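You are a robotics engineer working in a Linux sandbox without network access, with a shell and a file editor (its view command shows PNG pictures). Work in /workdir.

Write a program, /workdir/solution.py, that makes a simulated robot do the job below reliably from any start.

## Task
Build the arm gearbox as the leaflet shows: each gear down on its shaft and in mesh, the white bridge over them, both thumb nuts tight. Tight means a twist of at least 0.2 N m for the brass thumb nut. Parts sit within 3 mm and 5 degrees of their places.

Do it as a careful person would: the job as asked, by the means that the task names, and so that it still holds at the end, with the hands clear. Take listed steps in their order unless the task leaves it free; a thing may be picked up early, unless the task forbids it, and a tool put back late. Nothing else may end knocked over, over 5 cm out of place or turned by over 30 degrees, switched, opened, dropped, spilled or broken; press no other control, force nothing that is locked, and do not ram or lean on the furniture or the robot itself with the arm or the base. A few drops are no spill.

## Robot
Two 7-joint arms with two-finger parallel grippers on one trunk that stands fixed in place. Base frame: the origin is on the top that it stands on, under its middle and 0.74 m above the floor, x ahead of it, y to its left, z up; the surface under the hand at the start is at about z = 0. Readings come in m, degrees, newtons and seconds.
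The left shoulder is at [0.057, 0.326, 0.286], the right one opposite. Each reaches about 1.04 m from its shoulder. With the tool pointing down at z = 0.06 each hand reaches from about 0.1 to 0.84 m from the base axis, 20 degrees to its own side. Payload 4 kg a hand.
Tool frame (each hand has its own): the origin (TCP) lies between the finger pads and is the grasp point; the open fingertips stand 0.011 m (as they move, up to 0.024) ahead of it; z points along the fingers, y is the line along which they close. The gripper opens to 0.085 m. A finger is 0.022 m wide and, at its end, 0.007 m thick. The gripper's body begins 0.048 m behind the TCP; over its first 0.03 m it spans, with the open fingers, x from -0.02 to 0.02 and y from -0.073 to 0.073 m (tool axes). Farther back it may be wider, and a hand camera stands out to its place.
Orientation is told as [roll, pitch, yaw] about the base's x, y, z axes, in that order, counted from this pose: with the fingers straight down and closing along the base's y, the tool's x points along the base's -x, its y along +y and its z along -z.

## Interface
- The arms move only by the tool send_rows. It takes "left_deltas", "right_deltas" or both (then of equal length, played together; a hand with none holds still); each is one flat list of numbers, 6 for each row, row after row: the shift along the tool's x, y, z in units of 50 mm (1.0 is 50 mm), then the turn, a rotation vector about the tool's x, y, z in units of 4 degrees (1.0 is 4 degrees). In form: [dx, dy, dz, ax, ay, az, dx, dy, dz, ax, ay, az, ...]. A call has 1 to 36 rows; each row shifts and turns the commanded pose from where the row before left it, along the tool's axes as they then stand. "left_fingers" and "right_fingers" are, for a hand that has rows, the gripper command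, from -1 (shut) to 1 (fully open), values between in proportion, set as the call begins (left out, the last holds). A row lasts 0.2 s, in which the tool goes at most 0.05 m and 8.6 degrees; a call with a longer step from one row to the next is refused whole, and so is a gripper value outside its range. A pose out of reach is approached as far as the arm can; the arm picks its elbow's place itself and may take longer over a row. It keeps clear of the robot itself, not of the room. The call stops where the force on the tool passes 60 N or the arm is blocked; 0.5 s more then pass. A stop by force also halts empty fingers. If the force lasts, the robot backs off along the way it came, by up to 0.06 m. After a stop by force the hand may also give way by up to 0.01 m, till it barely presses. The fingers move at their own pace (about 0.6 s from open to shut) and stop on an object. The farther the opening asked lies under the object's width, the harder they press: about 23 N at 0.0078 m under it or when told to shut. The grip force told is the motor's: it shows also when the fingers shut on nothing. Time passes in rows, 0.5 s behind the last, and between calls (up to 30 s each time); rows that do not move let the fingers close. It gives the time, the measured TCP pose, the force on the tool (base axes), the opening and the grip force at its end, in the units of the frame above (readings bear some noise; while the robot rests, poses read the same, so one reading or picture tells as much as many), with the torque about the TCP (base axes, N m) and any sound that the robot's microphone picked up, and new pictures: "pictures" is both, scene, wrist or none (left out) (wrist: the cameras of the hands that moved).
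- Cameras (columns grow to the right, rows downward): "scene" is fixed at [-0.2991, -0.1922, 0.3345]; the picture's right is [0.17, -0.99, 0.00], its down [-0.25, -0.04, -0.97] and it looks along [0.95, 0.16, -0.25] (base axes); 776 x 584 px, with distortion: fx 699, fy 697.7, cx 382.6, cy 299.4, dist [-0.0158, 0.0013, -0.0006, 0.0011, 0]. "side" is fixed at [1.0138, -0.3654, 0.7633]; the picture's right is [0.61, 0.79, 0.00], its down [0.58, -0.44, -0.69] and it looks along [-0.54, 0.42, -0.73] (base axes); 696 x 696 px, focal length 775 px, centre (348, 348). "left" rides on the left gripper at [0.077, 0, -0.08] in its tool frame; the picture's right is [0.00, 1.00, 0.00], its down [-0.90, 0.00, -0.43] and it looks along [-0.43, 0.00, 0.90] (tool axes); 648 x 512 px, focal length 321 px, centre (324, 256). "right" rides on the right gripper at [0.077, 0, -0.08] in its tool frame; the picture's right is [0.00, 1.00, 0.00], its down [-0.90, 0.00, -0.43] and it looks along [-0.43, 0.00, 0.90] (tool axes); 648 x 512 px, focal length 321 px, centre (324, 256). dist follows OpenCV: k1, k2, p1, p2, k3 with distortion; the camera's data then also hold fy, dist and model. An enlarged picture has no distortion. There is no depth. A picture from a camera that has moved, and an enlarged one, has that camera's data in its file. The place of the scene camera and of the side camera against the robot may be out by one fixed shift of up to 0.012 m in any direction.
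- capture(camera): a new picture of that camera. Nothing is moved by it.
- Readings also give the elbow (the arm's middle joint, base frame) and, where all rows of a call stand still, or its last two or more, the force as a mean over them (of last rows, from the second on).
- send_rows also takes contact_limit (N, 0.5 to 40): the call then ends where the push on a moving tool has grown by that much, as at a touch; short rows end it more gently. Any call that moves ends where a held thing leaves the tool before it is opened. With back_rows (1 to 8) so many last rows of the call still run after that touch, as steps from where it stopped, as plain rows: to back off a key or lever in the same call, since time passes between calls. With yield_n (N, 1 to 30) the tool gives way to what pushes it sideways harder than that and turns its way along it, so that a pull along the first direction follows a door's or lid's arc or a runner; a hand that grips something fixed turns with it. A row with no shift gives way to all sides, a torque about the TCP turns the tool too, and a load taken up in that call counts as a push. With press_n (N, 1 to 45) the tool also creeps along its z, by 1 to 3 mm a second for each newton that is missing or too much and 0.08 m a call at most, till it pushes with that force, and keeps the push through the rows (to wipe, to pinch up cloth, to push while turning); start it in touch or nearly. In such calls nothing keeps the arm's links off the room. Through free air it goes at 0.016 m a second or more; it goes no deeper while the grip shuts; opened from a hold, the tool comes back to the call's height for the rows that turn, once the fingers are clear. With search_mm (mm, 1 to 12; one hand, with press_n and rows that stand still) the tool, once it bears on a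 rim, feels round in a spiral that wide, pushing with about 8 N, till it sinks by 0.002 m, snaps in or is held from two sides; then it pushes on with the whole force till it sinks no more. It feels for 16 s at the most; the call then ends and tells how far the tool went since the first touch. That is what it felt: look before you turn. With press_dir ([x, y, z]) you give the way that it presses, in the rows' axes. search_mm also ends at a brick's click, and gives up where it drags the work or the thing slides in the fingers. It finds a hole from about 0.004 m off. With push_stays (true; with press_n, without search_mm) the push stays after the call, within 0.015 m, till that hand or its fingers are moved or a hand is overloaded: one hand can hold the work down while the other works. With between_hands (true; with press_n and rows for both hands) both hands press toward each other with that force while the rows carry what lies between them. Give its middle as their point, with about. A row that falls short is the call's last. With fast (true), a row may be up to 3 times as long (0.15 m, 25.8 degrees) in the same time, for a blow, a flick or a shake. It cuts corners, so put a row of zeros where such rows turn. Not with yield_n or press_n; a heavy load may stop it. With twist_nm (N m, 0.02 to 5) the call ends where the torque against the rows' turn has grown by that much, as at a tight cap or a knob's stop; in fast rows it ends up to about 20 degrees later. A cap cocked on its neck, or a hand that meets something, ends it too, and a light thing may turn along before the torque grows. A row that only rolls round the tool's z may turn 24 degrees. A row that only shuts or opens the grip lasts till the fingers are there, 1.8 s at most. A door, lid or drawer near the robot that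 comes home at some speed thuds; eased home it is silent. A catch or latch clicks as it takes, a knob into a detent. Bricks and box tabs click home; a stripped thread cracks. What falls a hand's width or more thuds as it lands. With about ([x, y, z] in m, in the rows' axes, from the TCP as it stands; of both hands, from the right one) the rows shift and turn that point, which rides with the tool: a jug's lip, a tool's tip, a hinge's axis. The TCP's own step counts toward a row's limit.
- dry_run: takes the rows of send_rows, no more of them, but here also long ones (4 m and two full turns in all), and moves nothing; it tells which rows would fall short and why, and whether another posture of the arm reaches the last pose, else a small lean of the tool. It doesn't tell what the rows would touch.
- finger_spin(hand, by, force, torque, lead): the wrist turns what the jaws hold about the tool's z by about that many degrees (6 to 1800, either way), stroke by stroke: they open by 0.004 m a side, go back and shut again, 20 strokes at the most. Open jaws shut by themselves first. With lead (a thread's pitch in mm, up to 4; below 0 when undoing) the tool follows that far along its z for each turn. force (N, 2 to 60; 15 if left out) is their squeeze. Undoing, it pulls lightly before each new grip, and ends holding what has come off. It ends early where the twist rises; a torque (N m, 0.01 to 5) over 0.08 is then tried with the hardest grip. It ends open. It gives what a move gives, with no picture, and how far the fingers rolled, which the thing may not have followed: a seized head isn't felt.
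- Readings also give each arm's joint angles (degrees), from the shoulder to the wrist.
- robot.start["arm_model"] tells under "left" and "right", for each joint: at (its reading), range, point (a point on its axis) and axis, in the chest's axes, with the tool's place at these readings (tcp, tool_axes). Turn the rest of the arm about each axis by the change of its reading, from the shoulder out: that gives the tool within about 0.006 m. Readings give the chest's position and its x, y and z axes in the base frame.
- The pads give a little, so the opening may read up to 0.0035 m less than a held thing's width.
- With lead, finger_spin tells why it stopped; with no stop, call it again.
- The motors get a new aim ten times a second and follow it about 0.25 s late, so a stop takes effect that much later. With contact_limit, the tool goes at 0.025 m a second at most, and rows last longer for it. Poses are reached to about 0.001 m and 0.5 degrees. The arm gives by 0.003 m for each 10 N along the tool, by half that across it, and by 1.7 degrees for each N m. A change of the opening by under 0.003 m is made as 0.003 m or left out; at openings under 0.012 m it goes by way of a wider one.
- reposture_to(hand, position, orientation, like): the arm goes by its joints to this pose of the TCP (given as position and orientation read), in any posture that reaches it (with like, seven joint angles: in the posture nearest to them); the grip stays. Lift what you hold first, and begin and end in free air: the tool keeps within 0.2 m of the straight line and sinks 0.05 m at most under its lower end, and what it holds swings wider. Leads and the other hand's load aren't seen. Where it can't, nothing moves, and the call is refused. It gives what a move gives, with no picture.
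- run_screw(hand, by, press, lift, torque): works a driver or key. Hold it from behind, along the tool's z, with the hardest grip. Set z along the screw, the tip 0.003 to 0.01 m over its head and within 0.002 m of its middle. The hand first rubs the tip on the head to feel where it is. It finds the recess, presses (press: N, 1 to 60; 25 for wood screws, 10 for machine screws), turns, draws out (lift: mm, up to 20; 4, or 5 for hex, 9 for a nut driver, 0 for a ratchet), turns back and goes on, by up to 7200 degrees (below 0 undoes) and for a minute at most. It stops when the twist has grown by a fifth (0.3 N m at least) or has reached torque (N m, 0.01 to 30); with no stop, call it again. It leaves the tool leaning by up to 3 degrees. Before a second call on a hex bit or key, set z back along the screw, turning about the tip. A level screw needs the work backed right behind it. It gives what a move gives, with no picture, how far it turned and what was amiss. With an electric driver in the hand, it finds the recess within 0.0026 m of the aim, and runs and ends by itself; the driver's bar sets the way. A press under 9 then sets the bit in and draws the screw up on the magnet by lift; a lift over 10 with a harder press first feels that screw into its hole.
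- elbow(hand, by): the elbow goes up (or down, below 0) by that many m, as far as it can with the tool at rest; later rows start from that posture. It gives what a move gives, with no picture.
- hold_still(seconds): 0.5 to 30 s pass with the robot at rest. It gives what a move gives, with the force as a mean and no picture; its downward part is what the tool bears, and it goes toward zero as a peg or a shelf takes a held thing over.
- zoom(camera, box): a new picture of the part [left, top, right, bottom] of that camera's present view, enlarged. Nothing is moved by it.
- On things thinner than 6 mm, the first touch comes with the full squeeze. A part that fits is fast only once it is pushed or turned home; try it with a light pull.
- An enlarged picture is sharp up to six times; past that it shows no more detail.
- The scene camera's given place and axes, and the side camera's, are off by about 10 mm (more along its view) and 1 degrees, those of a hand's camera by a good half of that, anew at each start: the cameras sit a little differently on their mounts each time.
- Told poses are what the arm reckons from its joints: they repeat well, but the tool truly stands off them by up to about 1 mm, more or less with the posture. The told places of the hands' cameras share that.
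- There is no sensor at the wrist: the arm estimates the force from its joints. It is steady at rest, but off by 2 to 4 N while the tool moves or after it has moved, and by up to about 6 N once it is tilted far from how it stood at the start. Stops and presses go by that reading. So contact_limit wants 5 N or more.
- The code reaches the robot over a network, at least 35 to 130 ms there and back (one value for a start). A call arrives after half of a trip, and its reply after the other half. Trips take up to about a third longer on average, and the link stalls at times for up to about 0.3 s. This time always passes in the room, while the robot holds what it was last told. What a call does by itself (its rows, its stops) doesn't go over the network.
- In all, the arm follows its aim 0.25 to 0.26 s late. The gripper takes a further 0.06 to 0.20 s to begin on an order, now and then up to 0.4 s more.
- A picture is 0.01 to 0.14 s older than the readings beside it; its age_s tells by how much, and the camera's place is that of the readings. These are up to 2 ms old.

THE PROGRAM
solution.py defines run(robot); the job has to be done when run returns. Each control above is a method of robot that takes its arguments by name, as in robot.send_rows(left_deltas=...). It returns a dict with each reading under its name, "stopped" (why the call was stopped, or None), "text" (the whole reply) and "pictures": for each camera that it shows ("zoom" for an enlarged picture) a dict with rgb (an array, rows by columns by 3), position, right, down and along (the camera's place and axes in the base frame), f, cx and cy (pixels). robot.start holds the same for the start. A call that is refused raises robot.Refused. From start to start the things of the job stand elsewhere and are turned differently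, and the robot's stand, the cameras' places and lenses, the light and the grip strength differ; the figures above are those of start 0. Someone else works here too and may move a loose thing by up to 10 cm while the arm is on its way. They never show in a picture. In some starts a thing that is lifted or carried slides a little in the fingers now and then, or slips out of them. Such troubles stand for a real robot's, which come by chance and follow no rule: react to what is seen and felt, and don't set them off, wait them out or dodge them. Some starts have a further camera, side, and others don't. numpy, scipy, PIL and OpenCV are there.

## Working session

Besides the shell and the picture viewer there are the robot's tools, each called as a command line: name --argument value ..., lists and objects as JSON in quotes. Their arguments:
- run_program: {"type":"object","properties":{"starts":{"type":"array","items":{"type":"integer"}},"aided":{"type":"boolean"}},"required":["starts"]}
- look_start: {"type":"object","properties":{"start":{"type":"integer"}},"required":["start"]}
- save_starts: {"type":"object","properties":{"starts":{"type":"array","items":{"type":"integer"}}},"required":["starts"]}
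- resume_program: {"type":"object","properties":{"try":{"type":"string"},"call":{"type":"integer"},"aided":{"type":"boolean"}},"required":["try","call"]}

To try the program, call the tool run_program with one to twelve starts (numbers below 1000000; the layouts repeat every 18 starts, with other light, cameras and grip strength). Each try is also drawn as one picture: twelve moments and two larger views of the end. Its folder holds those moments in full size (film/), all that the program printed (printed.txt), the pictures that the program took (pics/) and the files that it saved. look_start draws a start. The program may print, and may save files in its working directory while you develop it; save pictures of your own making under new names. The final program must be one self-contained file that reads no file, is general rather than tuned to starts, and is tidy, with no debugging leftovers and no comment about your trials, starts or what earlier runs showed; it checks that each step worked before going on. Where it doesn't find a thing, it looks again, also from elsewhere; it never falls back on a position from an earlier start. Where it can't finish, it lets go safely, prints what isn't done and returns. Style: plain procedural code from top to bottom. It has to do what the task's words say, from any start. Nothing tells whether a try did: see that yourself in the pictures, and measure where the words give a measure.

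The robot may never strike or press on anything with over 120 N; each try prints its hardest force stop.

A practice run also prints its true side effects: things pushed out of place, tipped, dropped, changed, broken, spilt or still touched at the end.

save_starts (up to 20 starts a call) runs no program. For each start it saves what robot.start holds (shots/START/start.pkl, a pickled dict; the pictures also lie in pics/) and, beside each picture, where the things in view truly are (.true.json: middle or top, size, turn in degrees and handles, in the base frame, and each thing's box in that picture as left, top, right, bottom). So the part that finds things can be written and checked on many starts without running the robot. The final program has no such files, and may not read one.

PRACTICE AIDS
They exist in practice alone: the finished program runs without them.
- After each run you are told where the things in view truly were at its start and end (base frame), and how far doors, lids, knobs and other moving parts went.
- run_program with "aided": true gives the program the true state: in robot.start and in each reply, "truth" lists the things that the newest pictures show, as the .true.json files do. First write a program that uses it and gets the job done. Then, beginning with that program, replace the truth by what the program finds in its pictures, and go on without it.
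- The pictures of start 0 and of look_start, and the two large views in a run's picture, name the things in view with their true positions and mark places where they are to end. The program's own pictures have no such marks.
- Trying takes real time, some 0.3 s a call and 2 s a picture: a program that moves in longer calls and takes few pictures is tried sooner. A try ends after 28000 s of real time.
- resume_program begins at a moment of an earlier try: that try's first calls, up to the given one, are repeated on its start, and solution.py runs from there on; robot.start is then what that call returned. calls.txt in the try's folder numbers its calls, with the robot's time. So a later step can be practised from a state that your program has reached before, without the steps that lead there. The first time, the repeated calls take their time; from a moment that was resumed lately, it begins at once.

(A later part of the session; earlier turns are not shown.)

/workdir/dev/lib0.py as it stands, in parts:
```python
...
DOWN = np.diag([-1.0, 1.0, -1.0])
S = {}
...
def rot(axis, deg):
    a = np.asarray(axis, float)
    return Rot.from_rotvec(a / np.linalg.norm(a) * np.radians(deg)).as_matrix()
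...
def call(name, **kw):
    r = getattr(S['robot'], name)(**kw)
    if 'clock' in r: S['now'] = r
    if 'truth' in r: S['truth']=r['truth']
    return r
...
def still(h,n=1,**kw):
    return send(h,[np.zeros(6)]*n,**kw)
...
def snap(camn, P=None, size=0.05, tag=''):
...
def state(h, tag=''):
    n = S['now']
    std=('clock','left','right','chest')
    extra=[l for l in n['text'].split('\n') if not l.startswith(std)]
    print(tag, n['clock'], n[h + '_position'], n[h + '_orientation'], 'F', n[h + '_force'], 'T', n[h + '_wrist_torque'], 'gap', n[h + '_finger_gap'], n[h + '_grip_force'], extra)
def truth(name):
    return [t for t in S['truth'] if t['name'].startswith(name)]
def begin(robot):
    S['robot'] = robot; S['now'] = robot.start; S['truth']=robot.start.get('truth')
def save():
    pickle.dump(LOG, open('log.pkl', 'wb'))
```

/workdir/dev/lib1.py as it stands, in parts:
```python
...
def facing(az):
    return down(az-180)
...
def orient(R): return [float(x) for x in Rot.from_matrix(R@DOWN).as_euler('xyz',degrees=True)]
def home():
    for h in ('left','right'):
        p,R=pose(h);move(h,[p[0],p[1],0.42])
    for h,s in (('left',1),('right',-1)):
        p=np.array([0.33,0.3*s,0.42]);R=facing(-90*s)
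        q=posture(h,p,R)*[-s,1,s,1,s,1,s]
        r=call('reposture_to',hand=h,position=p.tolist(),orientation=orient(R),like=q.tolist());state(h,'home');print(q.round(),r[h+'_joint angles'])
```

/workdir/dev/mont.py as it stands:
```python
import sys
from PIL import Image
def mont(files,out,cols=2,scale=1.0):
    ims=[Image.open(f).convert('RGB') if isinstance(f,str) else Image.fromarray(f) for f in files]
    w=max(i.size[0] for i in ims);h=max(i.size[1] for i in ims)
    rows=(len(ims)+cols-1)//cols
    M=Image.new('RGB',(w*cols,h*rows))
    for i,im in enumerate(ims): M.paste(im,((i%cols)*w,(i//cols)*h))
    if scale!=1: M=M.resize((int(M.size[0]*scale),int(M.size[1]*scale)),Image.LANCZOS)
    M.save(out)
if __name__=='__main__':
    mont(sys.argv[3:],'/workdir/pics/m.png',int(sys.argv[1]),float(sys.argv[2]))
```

View /workdir/pics/m.png

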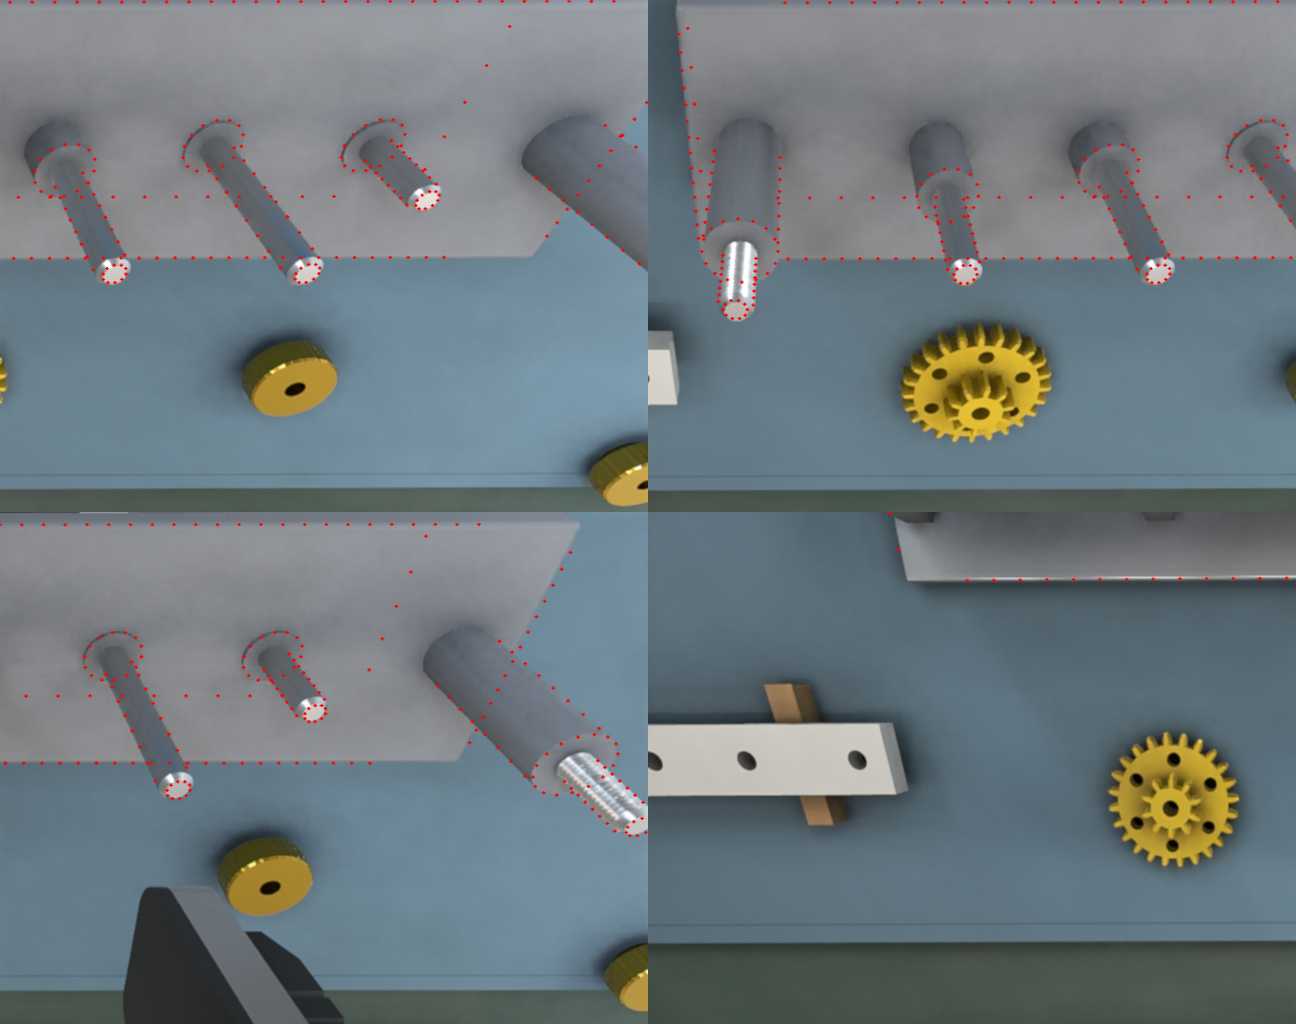

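```bash
cd /workdir && ls runs/005_start0/pics/*.png; python3 dev/mont.py 3 0.6 runs/005_start0/pics/00[5-9]*.png shots/4/pics/000_scene.png shots/16/pics/000_scene.png
```

```text
runs/005_start0/pics/000_left.png
runs/005_start0/pics/000_right.png
runs/005_start0/pics/000_scene.png
runs/005_start0/pics/000_side.png
runs/005_start0/pics/006_left.png
runs/005_start0/pics/007_right.png
runs/005_start0/pics/008_scene.png
runs/005_start0/pics/009_side.png
```

View /workdir/pics/m.png

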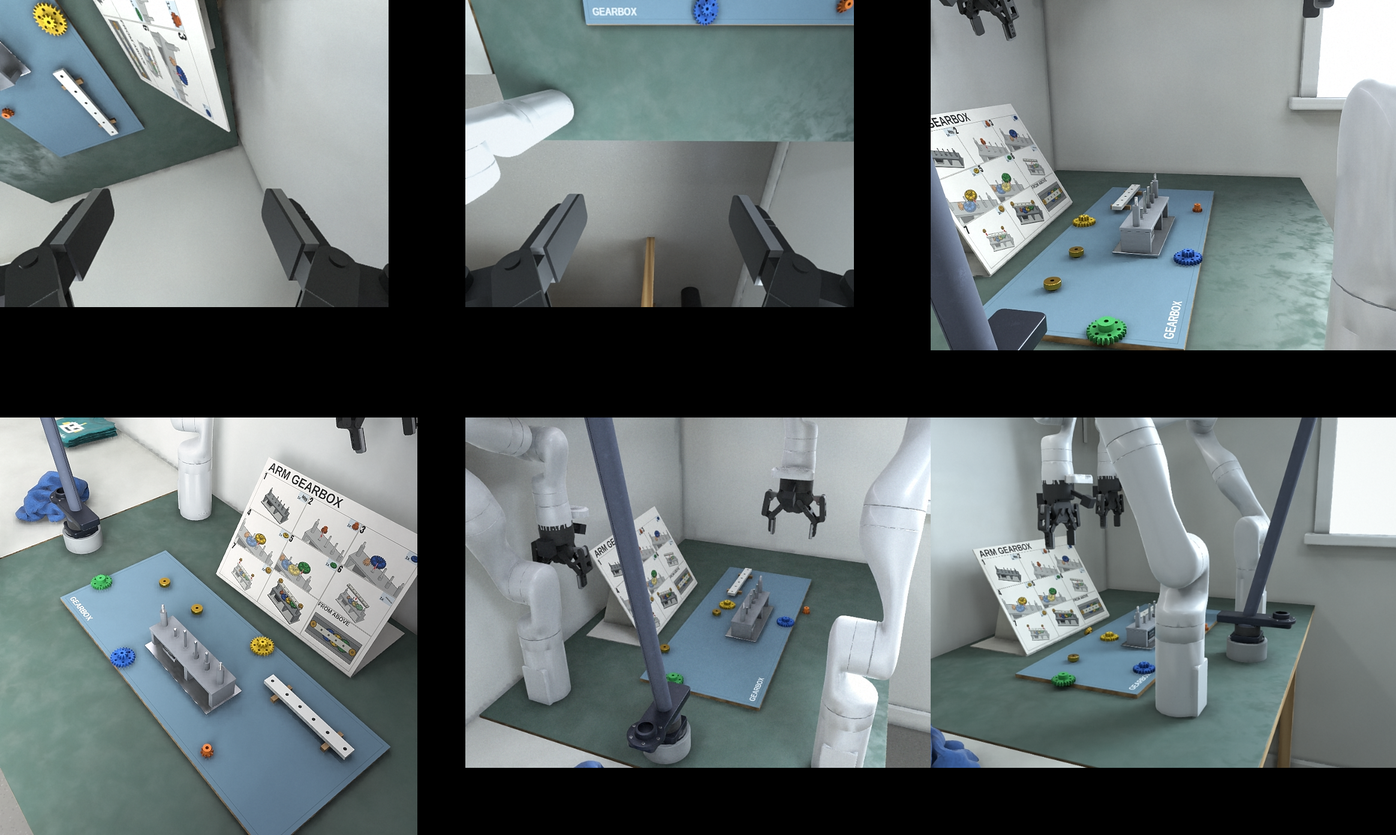

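```bash
cd /workdir && cat dev/lib0.py dev/lib1.py > solution.py; cat >> solution.py <<'E'
def run(robot):
    begin(robot)
    h='right'
    R=np.c_[[0,0,-1],[-1,0,0],[0,1,0]].astype(float)
    for p in ([0.45,-0.15,0.35],[0.45,-0.15,0.7]):
        call('reposture_to',hand=h,position=p,orientation=orient(R if p[2]<0.5 else rot([1,0,0],-20)@R));state(h)
        snap(h)
    save()
E
```

```text
(no output)
```

run_program --starts '[10]' --aided true

```text
start 10: the program ran to its end; ended at 15 s after 4 calls; force stops 0; side effects: none; picture: runs/006_start10/film.png
truly, at the start (base frame, m): motor pinion middle [0.683, -0.125, 0.019], turned 1.0 degrees; blue double gear middle [0.402, -0.121, 0.019], turned -99.0 degrees; yellow double gear middle [0.634, 0.146, 0.019], turned 22.0 degrees; output gear middle [0.269, 0.047, 0.019], turned 167.0 degrees; shaft bridge middle [0.755, 0.07, 0.025], turned 0.0 degrees; brass thumb nut middle [0.543, 0.148, 0.017], turned 167.0 degrees; brass thumb nut middle [0.285, 0.125, 0.017], turned -163.0 degrees; gearbox leaflet middle [0.55, 0.304, 0.133], turned -4.0 degrees; gearbox frame middle [0.53, -0.03, 0.065], turned 0.0 degrees; gearbox board middle [0.53, 0.0, 0.01], turned 0.0 degrees
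truly, at the end (base frame, m): motor pinion middle [0.683, -0.125, 0.019], turned 1.0 degrees; blue double gear middle [0.402, -0.121, 0.019], turned -99.0 degrees; yellow double gear middle [0.634, 0.146, 0.019], turned 22.0 degrees; output gear middle [0.269, 0.047, 0.019], turned 167.0 degrees; shaft bridge middle [0.755, 0.07, 0.025], turned 0.0 degrees; brass thumb nut middle [0.543, 0.148, 0.017], turned 167.0 degrees; brass thumb nut middle [0.285, 0.125, 0.017], turned -163.0 degrees; gearbox leaflet middle [0.55, 0.304, 0.133], turned -4.0 degrees
 9.4 [0.45, -0.1498, 0.3504] [0.8, -89.8, 89.4] F [-1.7, 2.6, -2.1] T [0.1, 0.24, 0.25] gap 0.0853 0.0 []
 14.7 [0.4499, -0.1501, 0.6999] [0.0, -70.1, 89.8] F [0.6, 2.3, -2.1] T [0.15, 0.19, 0.46] gap 0.0853 0.0 []
```

```bash
cd /workdir && ls runs/*_start10/pics/*.png; python3 dev/mont.py 2 1 runs/*_start10/pics/00[1-9]*.png; cat runs/*_start10/pics/00[1-9]*.json
```

```text
runs/006_start10/pics/000_left.png
runs/006_start10/pics/000_right.png
runs/006_start10/pics/000_scene.png
runs/006_start10/pics/000_side.png
runs/006_start10/pics/003_right.png
runs/006_start10/pics/006_right.png
{"position": [0.4486, -0.2296, 0.2729], "right": [-1.0, -0.0033, 0.0002], "down": [0.0016, -0.4266, 0.9044], "along": [-0.003, 0.9044, 0.4266], "f": 321.2, "cx": 324.0, "cy": 256.0, "age_s": 0.043}{"position": [0.4475, -0.2509, 0.6539], "right": [-1.0, 0.0039, 0.0006], "down": [0.0002, -0.0982, 0.9952], "along": [0.004, 0.9952, 0.0982], "f": 321.2, "cx": 324.0, "cy": 256.0, "age_s": 0.021}
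```

View /workdir/pics/m.png

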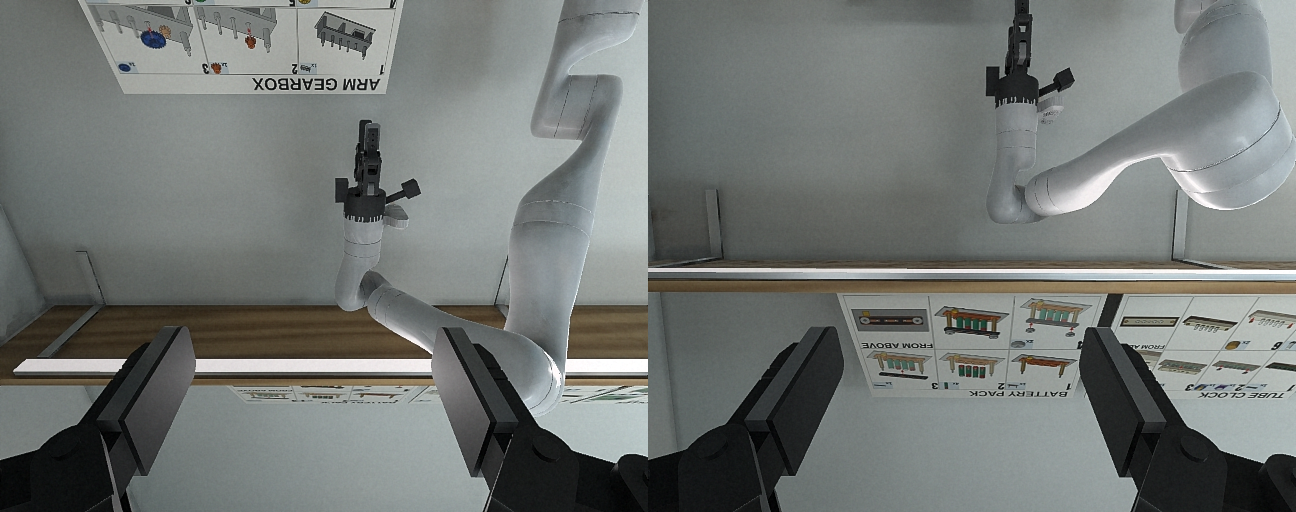

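```bash
cd /workdir && python3 - <<'E'
import json,numpy as np
A=json.load(open('runs/006_start10/pics/003_right.json'));B=json.load(open('runs/006_start10/pics/006_right.json'))
def ray(c,u,v): return np.array(c['along'])+np.array(c['right'])*(u-c['cx'])/c['f']+np.array(c['down'])*(v-c['cy'])/c['f']
def tri(va,vb):
    a=ray(A,324,va)[1:];b=ray(B,324,vb)[1:]
    t=np.linalg.solve(np.c_[a,-b],np.array(B['position'][1:])-A['position'][1:]);return (A['position'][1:]+t[0]*a).round(3)
print('wall/shelf',tri(305,260),'lamp back',tri(359,268),'lamp front',tri(373,273),'shelf front top',tri(385,293),'shelf front bot',tri(378,280),'bracket',tri(251,189))
def at(c,u,v,y):
    r=ray(c,u,v);return (np.array(c['position'])+r*(y-c['position'][1])/r[1]-[0.3738,0.3351,0.3161]).round(3)
for n,u,v in [('cam far',421,190),('cam low',414,178),('box',335,178),('box top',335,203),('vision',409,222),('wrist top',350,311),('tip',368,120)]: print(n,at(A,u,v,0.33))
print(at(A,502,290,0.45)+[0.3738,0.3351,0.3161],at(A,95,290,0.45)+[0.3738,0.3351,0.3161])
E
```

```text
wall/shelf [0.453 0.732] lamp back [0.252 0.723] lamp front [0.219 0.725] shelf front top [0.218 0.755] shelf front bot [0.216 0.736] bracket [0.446 0.579]
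cam far [-0.098 -0.005  0.093]
cam low [-0.083 -0.005  0.072]
box [ 0.054 -0.005  0.072]
box top [ 0.053 -0.005  0.116]
vision [-0.083 -0.005  0.152]
wrist top [ 0.018 -0.005  0.348]
tip [ 0.002 -0.005 -0.021]
[0.0068 0.4501 0.6871] [1.0088 0.4501 0.6851]
```

```bash
cd /workdir
cat > dev/lib2.py <<'E'
AIM={}
def measured(h):
    n = S['now']
    return np.array(n[h + '_position']), Rot.from_euler('xyz', n[h + '_orientation'], degrees=True).as_matrix() @ DOWN
def pose(h):
    return AIM.get(h) or measured(h)
_glide=glide
def glide(h,p,R=None,step=0.04,**kw):
    R=pose(h)[1] if R is None else R
    r=_glide(h,p,R,step,**kw)
    AIM[h]=None if r['stopped'] or 'press_n' in kw else (np.array(p,float),R)
    return r
def tip(g): return np.interp(g,[0,0.014,0.025,0.04,0.05,0.06,0.073,0.085],[0.0244,0.0243,0.024,0.0227,0.0212,0.0187,0.0152,0.011])
def state(h, tag=''):
    n = S['now']
    extra=[l[:160] for l in n['text'].split('\n') if not l.startswith(('clock','left','right','chest','stopped in row'))]
    print(tag, n['clock'], n[h + '_position'], n[h + '_orientation'], 'F', n[h + '_force'], 'Tz', n[h + '_wrist_torque'][2], 'gap', n[h + '_finger_gap'], n[h + '_grip_force'],'STOP' if n['stopped'] else '', extra or '')
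def send(h, rows, gap=None, **kw):
    if gap is not None: kw[h + '_fingers'] = float(np.clip(gap / 0.0425 - 1, -1, 1))
    for i in range(0, len(rows), 36):
        r = call('send_rows', **{h + '_deltas': [float(x) for x in np.ravel(rows[i:i + 36])]}, **kw)
        if r['stopped']: break
    return r
E
cat dev/lib0.py dev/lib1.py dev/lib2.py > solution.py; cat >> solution.py <<'E'
def run(robot):
    begin(robot)
    T=robot.start['truth']
    home()
    park={'left':[0.33,0.33,0.3],'right':[0.33,-0.33,0.3]}
    F=np.array([0.32,-0.08,0]);U=np.array([0,-1.0,0])
    jobs=[('motor',0,'left',0.015,0.009,-0.0516,0.065,0.086),('blue',0,'right',0.023,0.009,-0.0172,0.065,0.11),('yellow',0,'right',0.023,0.009,0.0172,0.0745,0.11),('output',0,'left',0.022,0.009,0.0516,0.084,0.11),
      ('shaft',0,'right',0.024,-0.003,0,0.103,0.12),('brass',0,'right',0.027,0.003,0.0918,0.112,0.12)]
    last=None
    for name,k,h,w,gz,u,seat,top in jobs:
        print('==',name)
        if last and last!=h: glide(last,park[last])
        last=h
        t=sorted([t for t in T if t['name'].startswith(name)],key=lambda t:t['centre'][1])[k]
        P=np.r_[t['centre'][:2],t['foot_top_z'][0]]
        R=facing(90 if h=='right' else -90)
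        off=gz+tip(w)
        glide(h,[P[0],P[1],0.19],R,gap=w+0.025)
        glide(h,P+[0,0,0.06],R);snap(h,P+[0,0,0.01],0.035 if name!='shaft' else 0.12,tag=name)
        glide(h,P+[0,0,off],R,step=0.01);still(h,1,gap=0);state(h,'grip')
        glide(h,[P[0],P[1],0.18],R);state(h,'lift')
        snap(h,pose(h)[0]-[0,0,0.02],0.03 if name!='shaft' else 0.12,tag=name+' held')
        G=F+u*U
        glide(h,G+[0,0,0.18],R)
        glide(h,G+[0,0,top+off+0.004],R);state(h,'above')
        r=glide(h,G+[0,0,seat+off-0.003],R,step=0.002,contact_limit=7);state(h,'down');
        left=measured(h)[0][2]-off-seat;print('left',round(left,4))
        snap('scene',G+[0,0,0.09],0.05,tag='down')
        if name=='brass':
            for i in range(3):
                r=call('finger_spin',hand=h,by=1200,force=15,torque=0.35,lead=1.0);state(h,'spin');print(r[h+'_joint angles'])
                snap('scene',G+[0,0,0.09],0.05,tag='spin')
            AIM[h]=None
        elif left>0.003 and name!='shaft':
            for a in (8,8,-8,-8):
                send(h,[[0,0,0,0,0,a/16]]*4,press_n=4);AIM[h]=None;state(h,' turn')
                left=measured(h)[0][2]-off-seat
                if left<0.002:break
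        still(h,1,gap=w+0.014)
        glide(h,G+[0,0,0.19]);snap(h,G+[0,0,0.09],0.05,tag='done')
        print([(t['centre'],t['tilt'],t['yaw']) for t in truth(name)])
    save()
E
```

```text
(no output)
```

run_program --starts '[2]' --aided true

```text
start 2: the program ran to its end; ended at 228 s after 109 calls; force stops 0; side effects: none; picture: runs/007_start2/film.png
truly, at the start (base frame, m): motor pinion middle [0.269, -0.257, 0.019], turned 124.0 degrees; blue double gear middle [0.259, 0.215, 0.019], turned 85.0 degrees; yellow double gear middle [0.415, -0.048, 0.019], turned -178.0 degrees; output gear middle [0.385, 0.239, 0.019], turned 135.0 degrees; shaft bridge middle [0.42, -0.305, 0.025], turned -90.0 degrees; brass thumb nut middle [0.472, -0.015, 0.017], turned -179.0 degrees; brass thumb nut middle [0.478, 0.167, 0.017], turned -92.0 degrees; gearbox leaflet middle [0.65, -0.068, 0.133], turned -92.0 degrees; gearbox frame middle [0.32, -0.08, 0.065], turned -90.0 degrees; gearbox board middle [0.35, -0.08, 0.01], turned -90.0 degrees
truly, at the end (base frame, m): motor pinion middle [0.269, -0.257, 0.019], turned 124.0 degrees; blue double gear middle [0.32, -0.063, 0.074], turned 94.0 degrees; yellow double gear middle [0.32, -0.097, 0.084], turned 180.0 degrees; output gear middle [0.329, -0.142, 0.09], turned 49.0 degrees; shaft bridge middle [0.387, -0.129, 0.07], turned -147.0 degrees; brass thumb nut middle [0.423, -0.228, 0.022], turned -32.0 degrees; brass thumb nut middle [0.478, 0.167, 0.017], turned -92.0 degrees; gearbox frame middle [0.32, -0.08, 0.065], turned -90.0 degrees; gearbox board middle [0.35, -0.08, 0.01], turned -90.0 degrees; gearbox leaflet middle [0.65, -0.068, 0.133], turned -92.0 degrees
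p 90.7 [0.3856, 0.2393, 0.0431] [0.0, -0.1, 89.9] F [1.1, -0.6, 0.2] Tz -0.11 gap 0.0219 34.0  
lift 92.1 [0.3855, 0.2399, 0.1795] [0.0, -0.1, 89.9] F [1.2, -1.5, -0.2] Tz -0.17 gap 0.0219 34.0  
above 95.5 [0.3205, -0.1315, 0.1457] [0.1, -0.1, 89.9] F [0.8, 0.3, 0.5] Tz -0.02 gap 0.0219 33.6  
down 97.1 [0.3211, -0.1316, 0.1424] [0.0, -0.1, 89.9] F [0.4, -1.0, 2.8] Tz -0.04 gap 0.0219 33.9 STOP 
left 0.0253
 turn 98.5 [0.3212, -0.1316, 0.1424] [0.0, 0.1, 81.9] F [1.2, -1.9, 4.7] Tz -0.1 gap 0.0219 33.8  
 turn 100.0 [0.3215, -0.1312, 0.1424] [0.0, 0.1, 73.9] F [0.3, 0.5, 3.6] Tz -0.05 gap 0.0219 33.9  
 turn 101.4 [0.3212, -0.1312, 0.1424] [0.2, 0.2, 81.8] F [1.0, -1.0, 3.5] Tz 0.0 gap 0.0219 34.0  
 turn 102.7 [0.3209, -0.1315, 0.1424] [-0.2, 0.1, 89.9] F [1.3, -0.2, 5.7] Tz 0.04 gap 0.0219 33.6  
[([0.324, -0.133, 0.116], 31, 131.0)]
== shaft
grip 114.7 [0.42, -0.3049, 0.041] [0.1, 0.2, -90.0] F [0.9, -0.4, 0.8] Tz 0.07 gap 0.024 34.4  
lift 116.2 [0.4199, -0.3049, 0.1802] [0.0, 0.2, -90.0] F [-0.5, -0.7, -1.5] Tz 0.02 gap 0.024 34.1  
above 119.1 [0.3208, -0.0807, 0.1474] [0.1, -0.3, -90.2] F [0.4, -1.0, 6.2] Tz 0.16 gap 0.024 33.9  
down 121.2 [0.3206, -0.0791, 0.1408] [0.3, -0.1, -89.9] F [-0.1, 0.8, 1.5] Tz -0.06 gap 0.024 33.7 STOP 
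left 0.0168
[([0.319, -0.079, 0.124], 10, -91.0)]
== brass
grip 128.9 [0.4714, -0.0151, 0.0358] [-0.1, 0.0, -89.9] F [-0.2, -0.2, 0.9] Tz 0.23 gap 0.0267 33.3  
lift 130.3 [0.4727, -0.0155, 0.18] [-0.1, 0.0, -89.9] F [-0.5, -1.5, -0.6] Tz 0.03 gap 0.0267 33.1  
above 133.0 [0.3206, -0.1726, 0.1538] [-0.1, -0.2, -89.9] F [-1.0, -6.2, 13.4] Tz 0.09 gap 0.0267 33.6  
down 134.3 [0.3204, -0.1723, 0.1538] [-0.2, 0.0, -89.8] F [-0.5, -1.1, 2.4] Tz -0.02 gap 0.0267 33.4 STOP 
left 0.015
spin 160.2 [0.3193, -0.1771, 0.153] [0.4, -0.4, 149.9] F [0.9, 0.4, 2.6] Tz 0.08 gap 0.0 23.9 STOP ['fingers rolled: 300.0', 'strokes: 2', 'stopped: the grip shut on nothing']
[71.0, 16.3, 50.2, 126.4, -17.8, 45.0, -39.2]
spin 224.0 [0.3177, -0.1785, 0.1526] [0.7, -0.6, 127.8] F [-0.3, -1.9, 1.0] Tz 0.04 gap 0.0 27.9 STOP ['fingers rolled: 183.0', 'strokes: 6', 'stopped: the grip shut on nothing']
[80.1, 20.2, 64.1, 126.8, -25.1, 47.9, -51.8]
spin 226.1 [0.3177, -0.1786, 0.1528] [0.7, -0.6, 127.8] F [-0.3, -2.5, 1.4] Tz 0.05 gap 0.0 27.8 STOP ['fingers rolled: 0.0', 'strokes: 0', 'stopped: the jaws are shut, and hold nothing']
[80.1, 20.1, 64.2, 126.8, -25.1, 47.9, -51.9]
[([0.423, -0.228, 0.022], 52, -32.0), ([0.478, 0.167, 0.017], 0, -92.0)]
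```

```bash
cd /workdir; cat runs/007_start2/printed.txt | cut -c1-260 | head -42
```

```text
home 5.8 [0.3299, 0.3001, 0.4203] [-0.2, 0.1, 89.9] F [1.1, -1.5, 0.4] Tz -0.16 gap 0.0852 0.0  
[ 6. -6.  0. 91.  0. 95. 84.] [3.2, -5.8, -2.4, 91.1, -0.3, 94.5, 84.5]
home 11.6 [0.3299, -0.2998, 0.4196] [0.0, 0.0, -90.1] F [0.6, -1.5, 1.3] Tz 0.08 gap 0.0852 0.0  
[ 6. -6. -0. 91. -0. 95. 84.] [7.5, -5.7, 1.2, 91.2, 0.1, 94.5, 83.6]
== motor
grip 21.9 [0.2762, -0.1949, 0.0674] [0.2, -0.3, 90.1] F [1.4, -1.0, 0.8] Tz 0.07 gap 0.0 27.2  
lift 23.3 [0.2761, -0.1954, 0.2046] [0.2, -0.3, 90.1] F [0.8, -1.3, -0.8] Tz -0.15 gap 0.0 27.5  
above 26.2 [0.3266, 0.0335, 0.1478] [0.3, -0.4, 90.1] F [1.3, -0.1, 1.4] Tz 0.02 gap 0.0 27.1  
down 29.6 [0.3269, 0.0334, 0.1196] [0.2, -0.3, 90.1] F [0.9, -2.0, 2.0] Tz 0.14 gap 0.0 27.2  
left 0.0213
 turn 31.0 [0.3271, 0.0329, 0.1167] [0.2, -0.3, 82.2] F [1.1, -2.6, 0.4] Tz 0.2 gap 0.0 27.2  
 turn 32.4 [0.3269, 0.0335, 0.1129] [0.2, -0.3, 74.3] F [0.6, -0.4, 1.0] Tz 0.26 gap 0.0 27.7  
 turn 33.8 [0.3271, 0.0334, 0.109] [0.1, -0.3, 82.1] F [0.6, -1.0, 0.6] Tz 0.08 gap 0.0 27.0  
 turn 35.1 [0.3263, 0.0332, 0.1051] [0.2, -0.3, 90.4] F [1.4, -0.9, 1.9] Tz 0.04 gap 0.0 26.9  
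[([0.269, -0.257, 0.019], 0, 124.0)]
== blue
grip 48.3 [0.2571, 0.2146, 0.0436] [0.1, 0.0, -89.7] F [0.0, -0.7, 1.3] Tz 0.0 gap 0.0228 34.1  
lift 49.7 [0.2577, 0.2139, 0.1809] [0.0, 0.0, -89.7] F [-0.5, -0.8, -1.0] Tz 0.13 gap 0.0228 33.8  
above 53.0 [0.319, -0.063, 0.1477] [0.0, 0.0, -89.7] F [0.2, -1.2, 1.0] Tz 0.1 gap 0.0228 34.2  
down 59.3 [0.3194, -0.0633, 0.0983] [0.2, -0.1, -89.8] F [0.9, -0.8, 2.9] Tz 0.03 gap 0.0228 34.0 STOP 
left 0.0002
[([0.32, -0.063, 0.074], 0, 88.0)]
== yellow
grip 67.0 [0.4162, -0.0477, 0.0433] [0.2, 0.0, -90.2] F [0.5, -0.4, 1.9] Tz -0.01 gap 0.0231 33.8  
lift 68.3 [0.4155, -0.0487, 0.1807] [0.3, 0.0, -90.2] F [0.5, -0.2, -1.4] Tz 0.06 gap 0.0231 33.8  
above 70.3 [0.3202, -0.098, 0.147] [0.3, 0.0, -90.2] F [0.9, -1.5, 0.5] Tz 0.03 gap 0.0231 33.7  
down 75.2 [0.3202, -0.0973, 0.1114] [0.2, 0.1, -90.2] F [-0.4, -0.5, 2.1] Tz 0.2 gap 0.0231 33.8 STOP 
left 0.0038
 turn 76.7 [0.3203, -0.0973, 0.1114] [-0.1, 0.3, -97.9] F [-1.5, 1.3, 4.3] Tz 0.01 gap 0.0231 33.9  
 turn 78.0 [0.3203, -0.0973, 0.1114] [-0.2, 0.3, -105.8] F [-0.6, -1.2, 3.8] Tz 0.02 gap 0.0231 33.7  
 turn 79.4 [0.3202, -0.0973, 0.1114] [0.0, 0.4, -98.2] F [-0.9, -0.2, 3.4] Tz -0.02 gap 0.0231 33.5  
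 turn 80.7 [0.3203, -0.0972, 0.1114] [0.1, 0.2, -90.0] F [0.1, 0.5, 3.2] Tz 0.0 gap 0.0231 34.5  
[([0.32, -0.097, 0.084], 0, -179.0)]
== output
grip 90.7 [0.3856, 0.2393, 0.0431] [0.0, -0.1, 89.9] F [1.1, -0.6, 0.2] Tz -0.11 gap 0.0219 34.0  
lift 92.1 [0.3855, 0.2399, 0.1795] [0.0, -0.1, 89.9] F [1.2, -1.5, -0.2] Tz -0.17 gap 0.0219 34.0  
above 95.5 [0.3205, -0.1315, 0.1457] [0.1, -0.1, 89.9] F [0.8, 0.3, 0.5] Tz -0.02 gap 0.0219 33.6  
down 97.1 [0.3211, -0.1316, 0.1424] [0.0, -0.1, 89.9] F [0.4, -1.0, 2.8] Tz -0.04 gap 0.0219 33.9 STOP 
left 0.0253
 turn 98.5 [0.3212, -0.1316, 0.1424] [0.0, 0.1, 81.9] F [1.2, -1.9, 4.7] Tz -0.1 gap 0.0219 33.8  
 turn 100.0 [0.3215, -0.1312, 0.1424] [0.0, 0.1, 73.9] F [0.3, 0.5, 3.6] Tz -0.05 gap 0.0219 33.9  
 turn 101.4 [0.3212, -0.1312, 0.1424] [0.2, 0.2, 81.8] F [1.0, -1.0, 3.5] Tz 0.0 gap 0.0219 34.0  
```

```bash
cd /workdir && python3 - <<'E'
import pickle,sys
sys.path.insert(0,'dev')
from mont import mont
L=pickle.load(open('runs/007_start2/log.pkl','rb'))
print([(i,l['tag']) for i,l in enumerate(L)])
mont([L[i]['pic']['rgb'] for i in (4,5,9,11,13,14,17,20,21)],'pics/m.png',3,0.65)
E
```

```text
[(0, 'motor'), (1, 'motor held'), (2, 'down'), (3, 'done'), (4, 'blue'), (5, 'blue held'), (6, 'down'), (7, 'done'), (8, 'yellow'), (9, 'yellow held'), (10, 'down'), (11, 'done'), (12, 'output'), (13, 'output held'), (14, 'down'), (15, 'done'), (16, 'shaft'), (17, 'shaft held'), (18, 'down'), (19, 'done'), (20, 'brass'), (21, 'brass held'), (22, 'down'), (23, 'spin'), (24, 'spin'), (25, 'spin'), (26, 'done')]
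```

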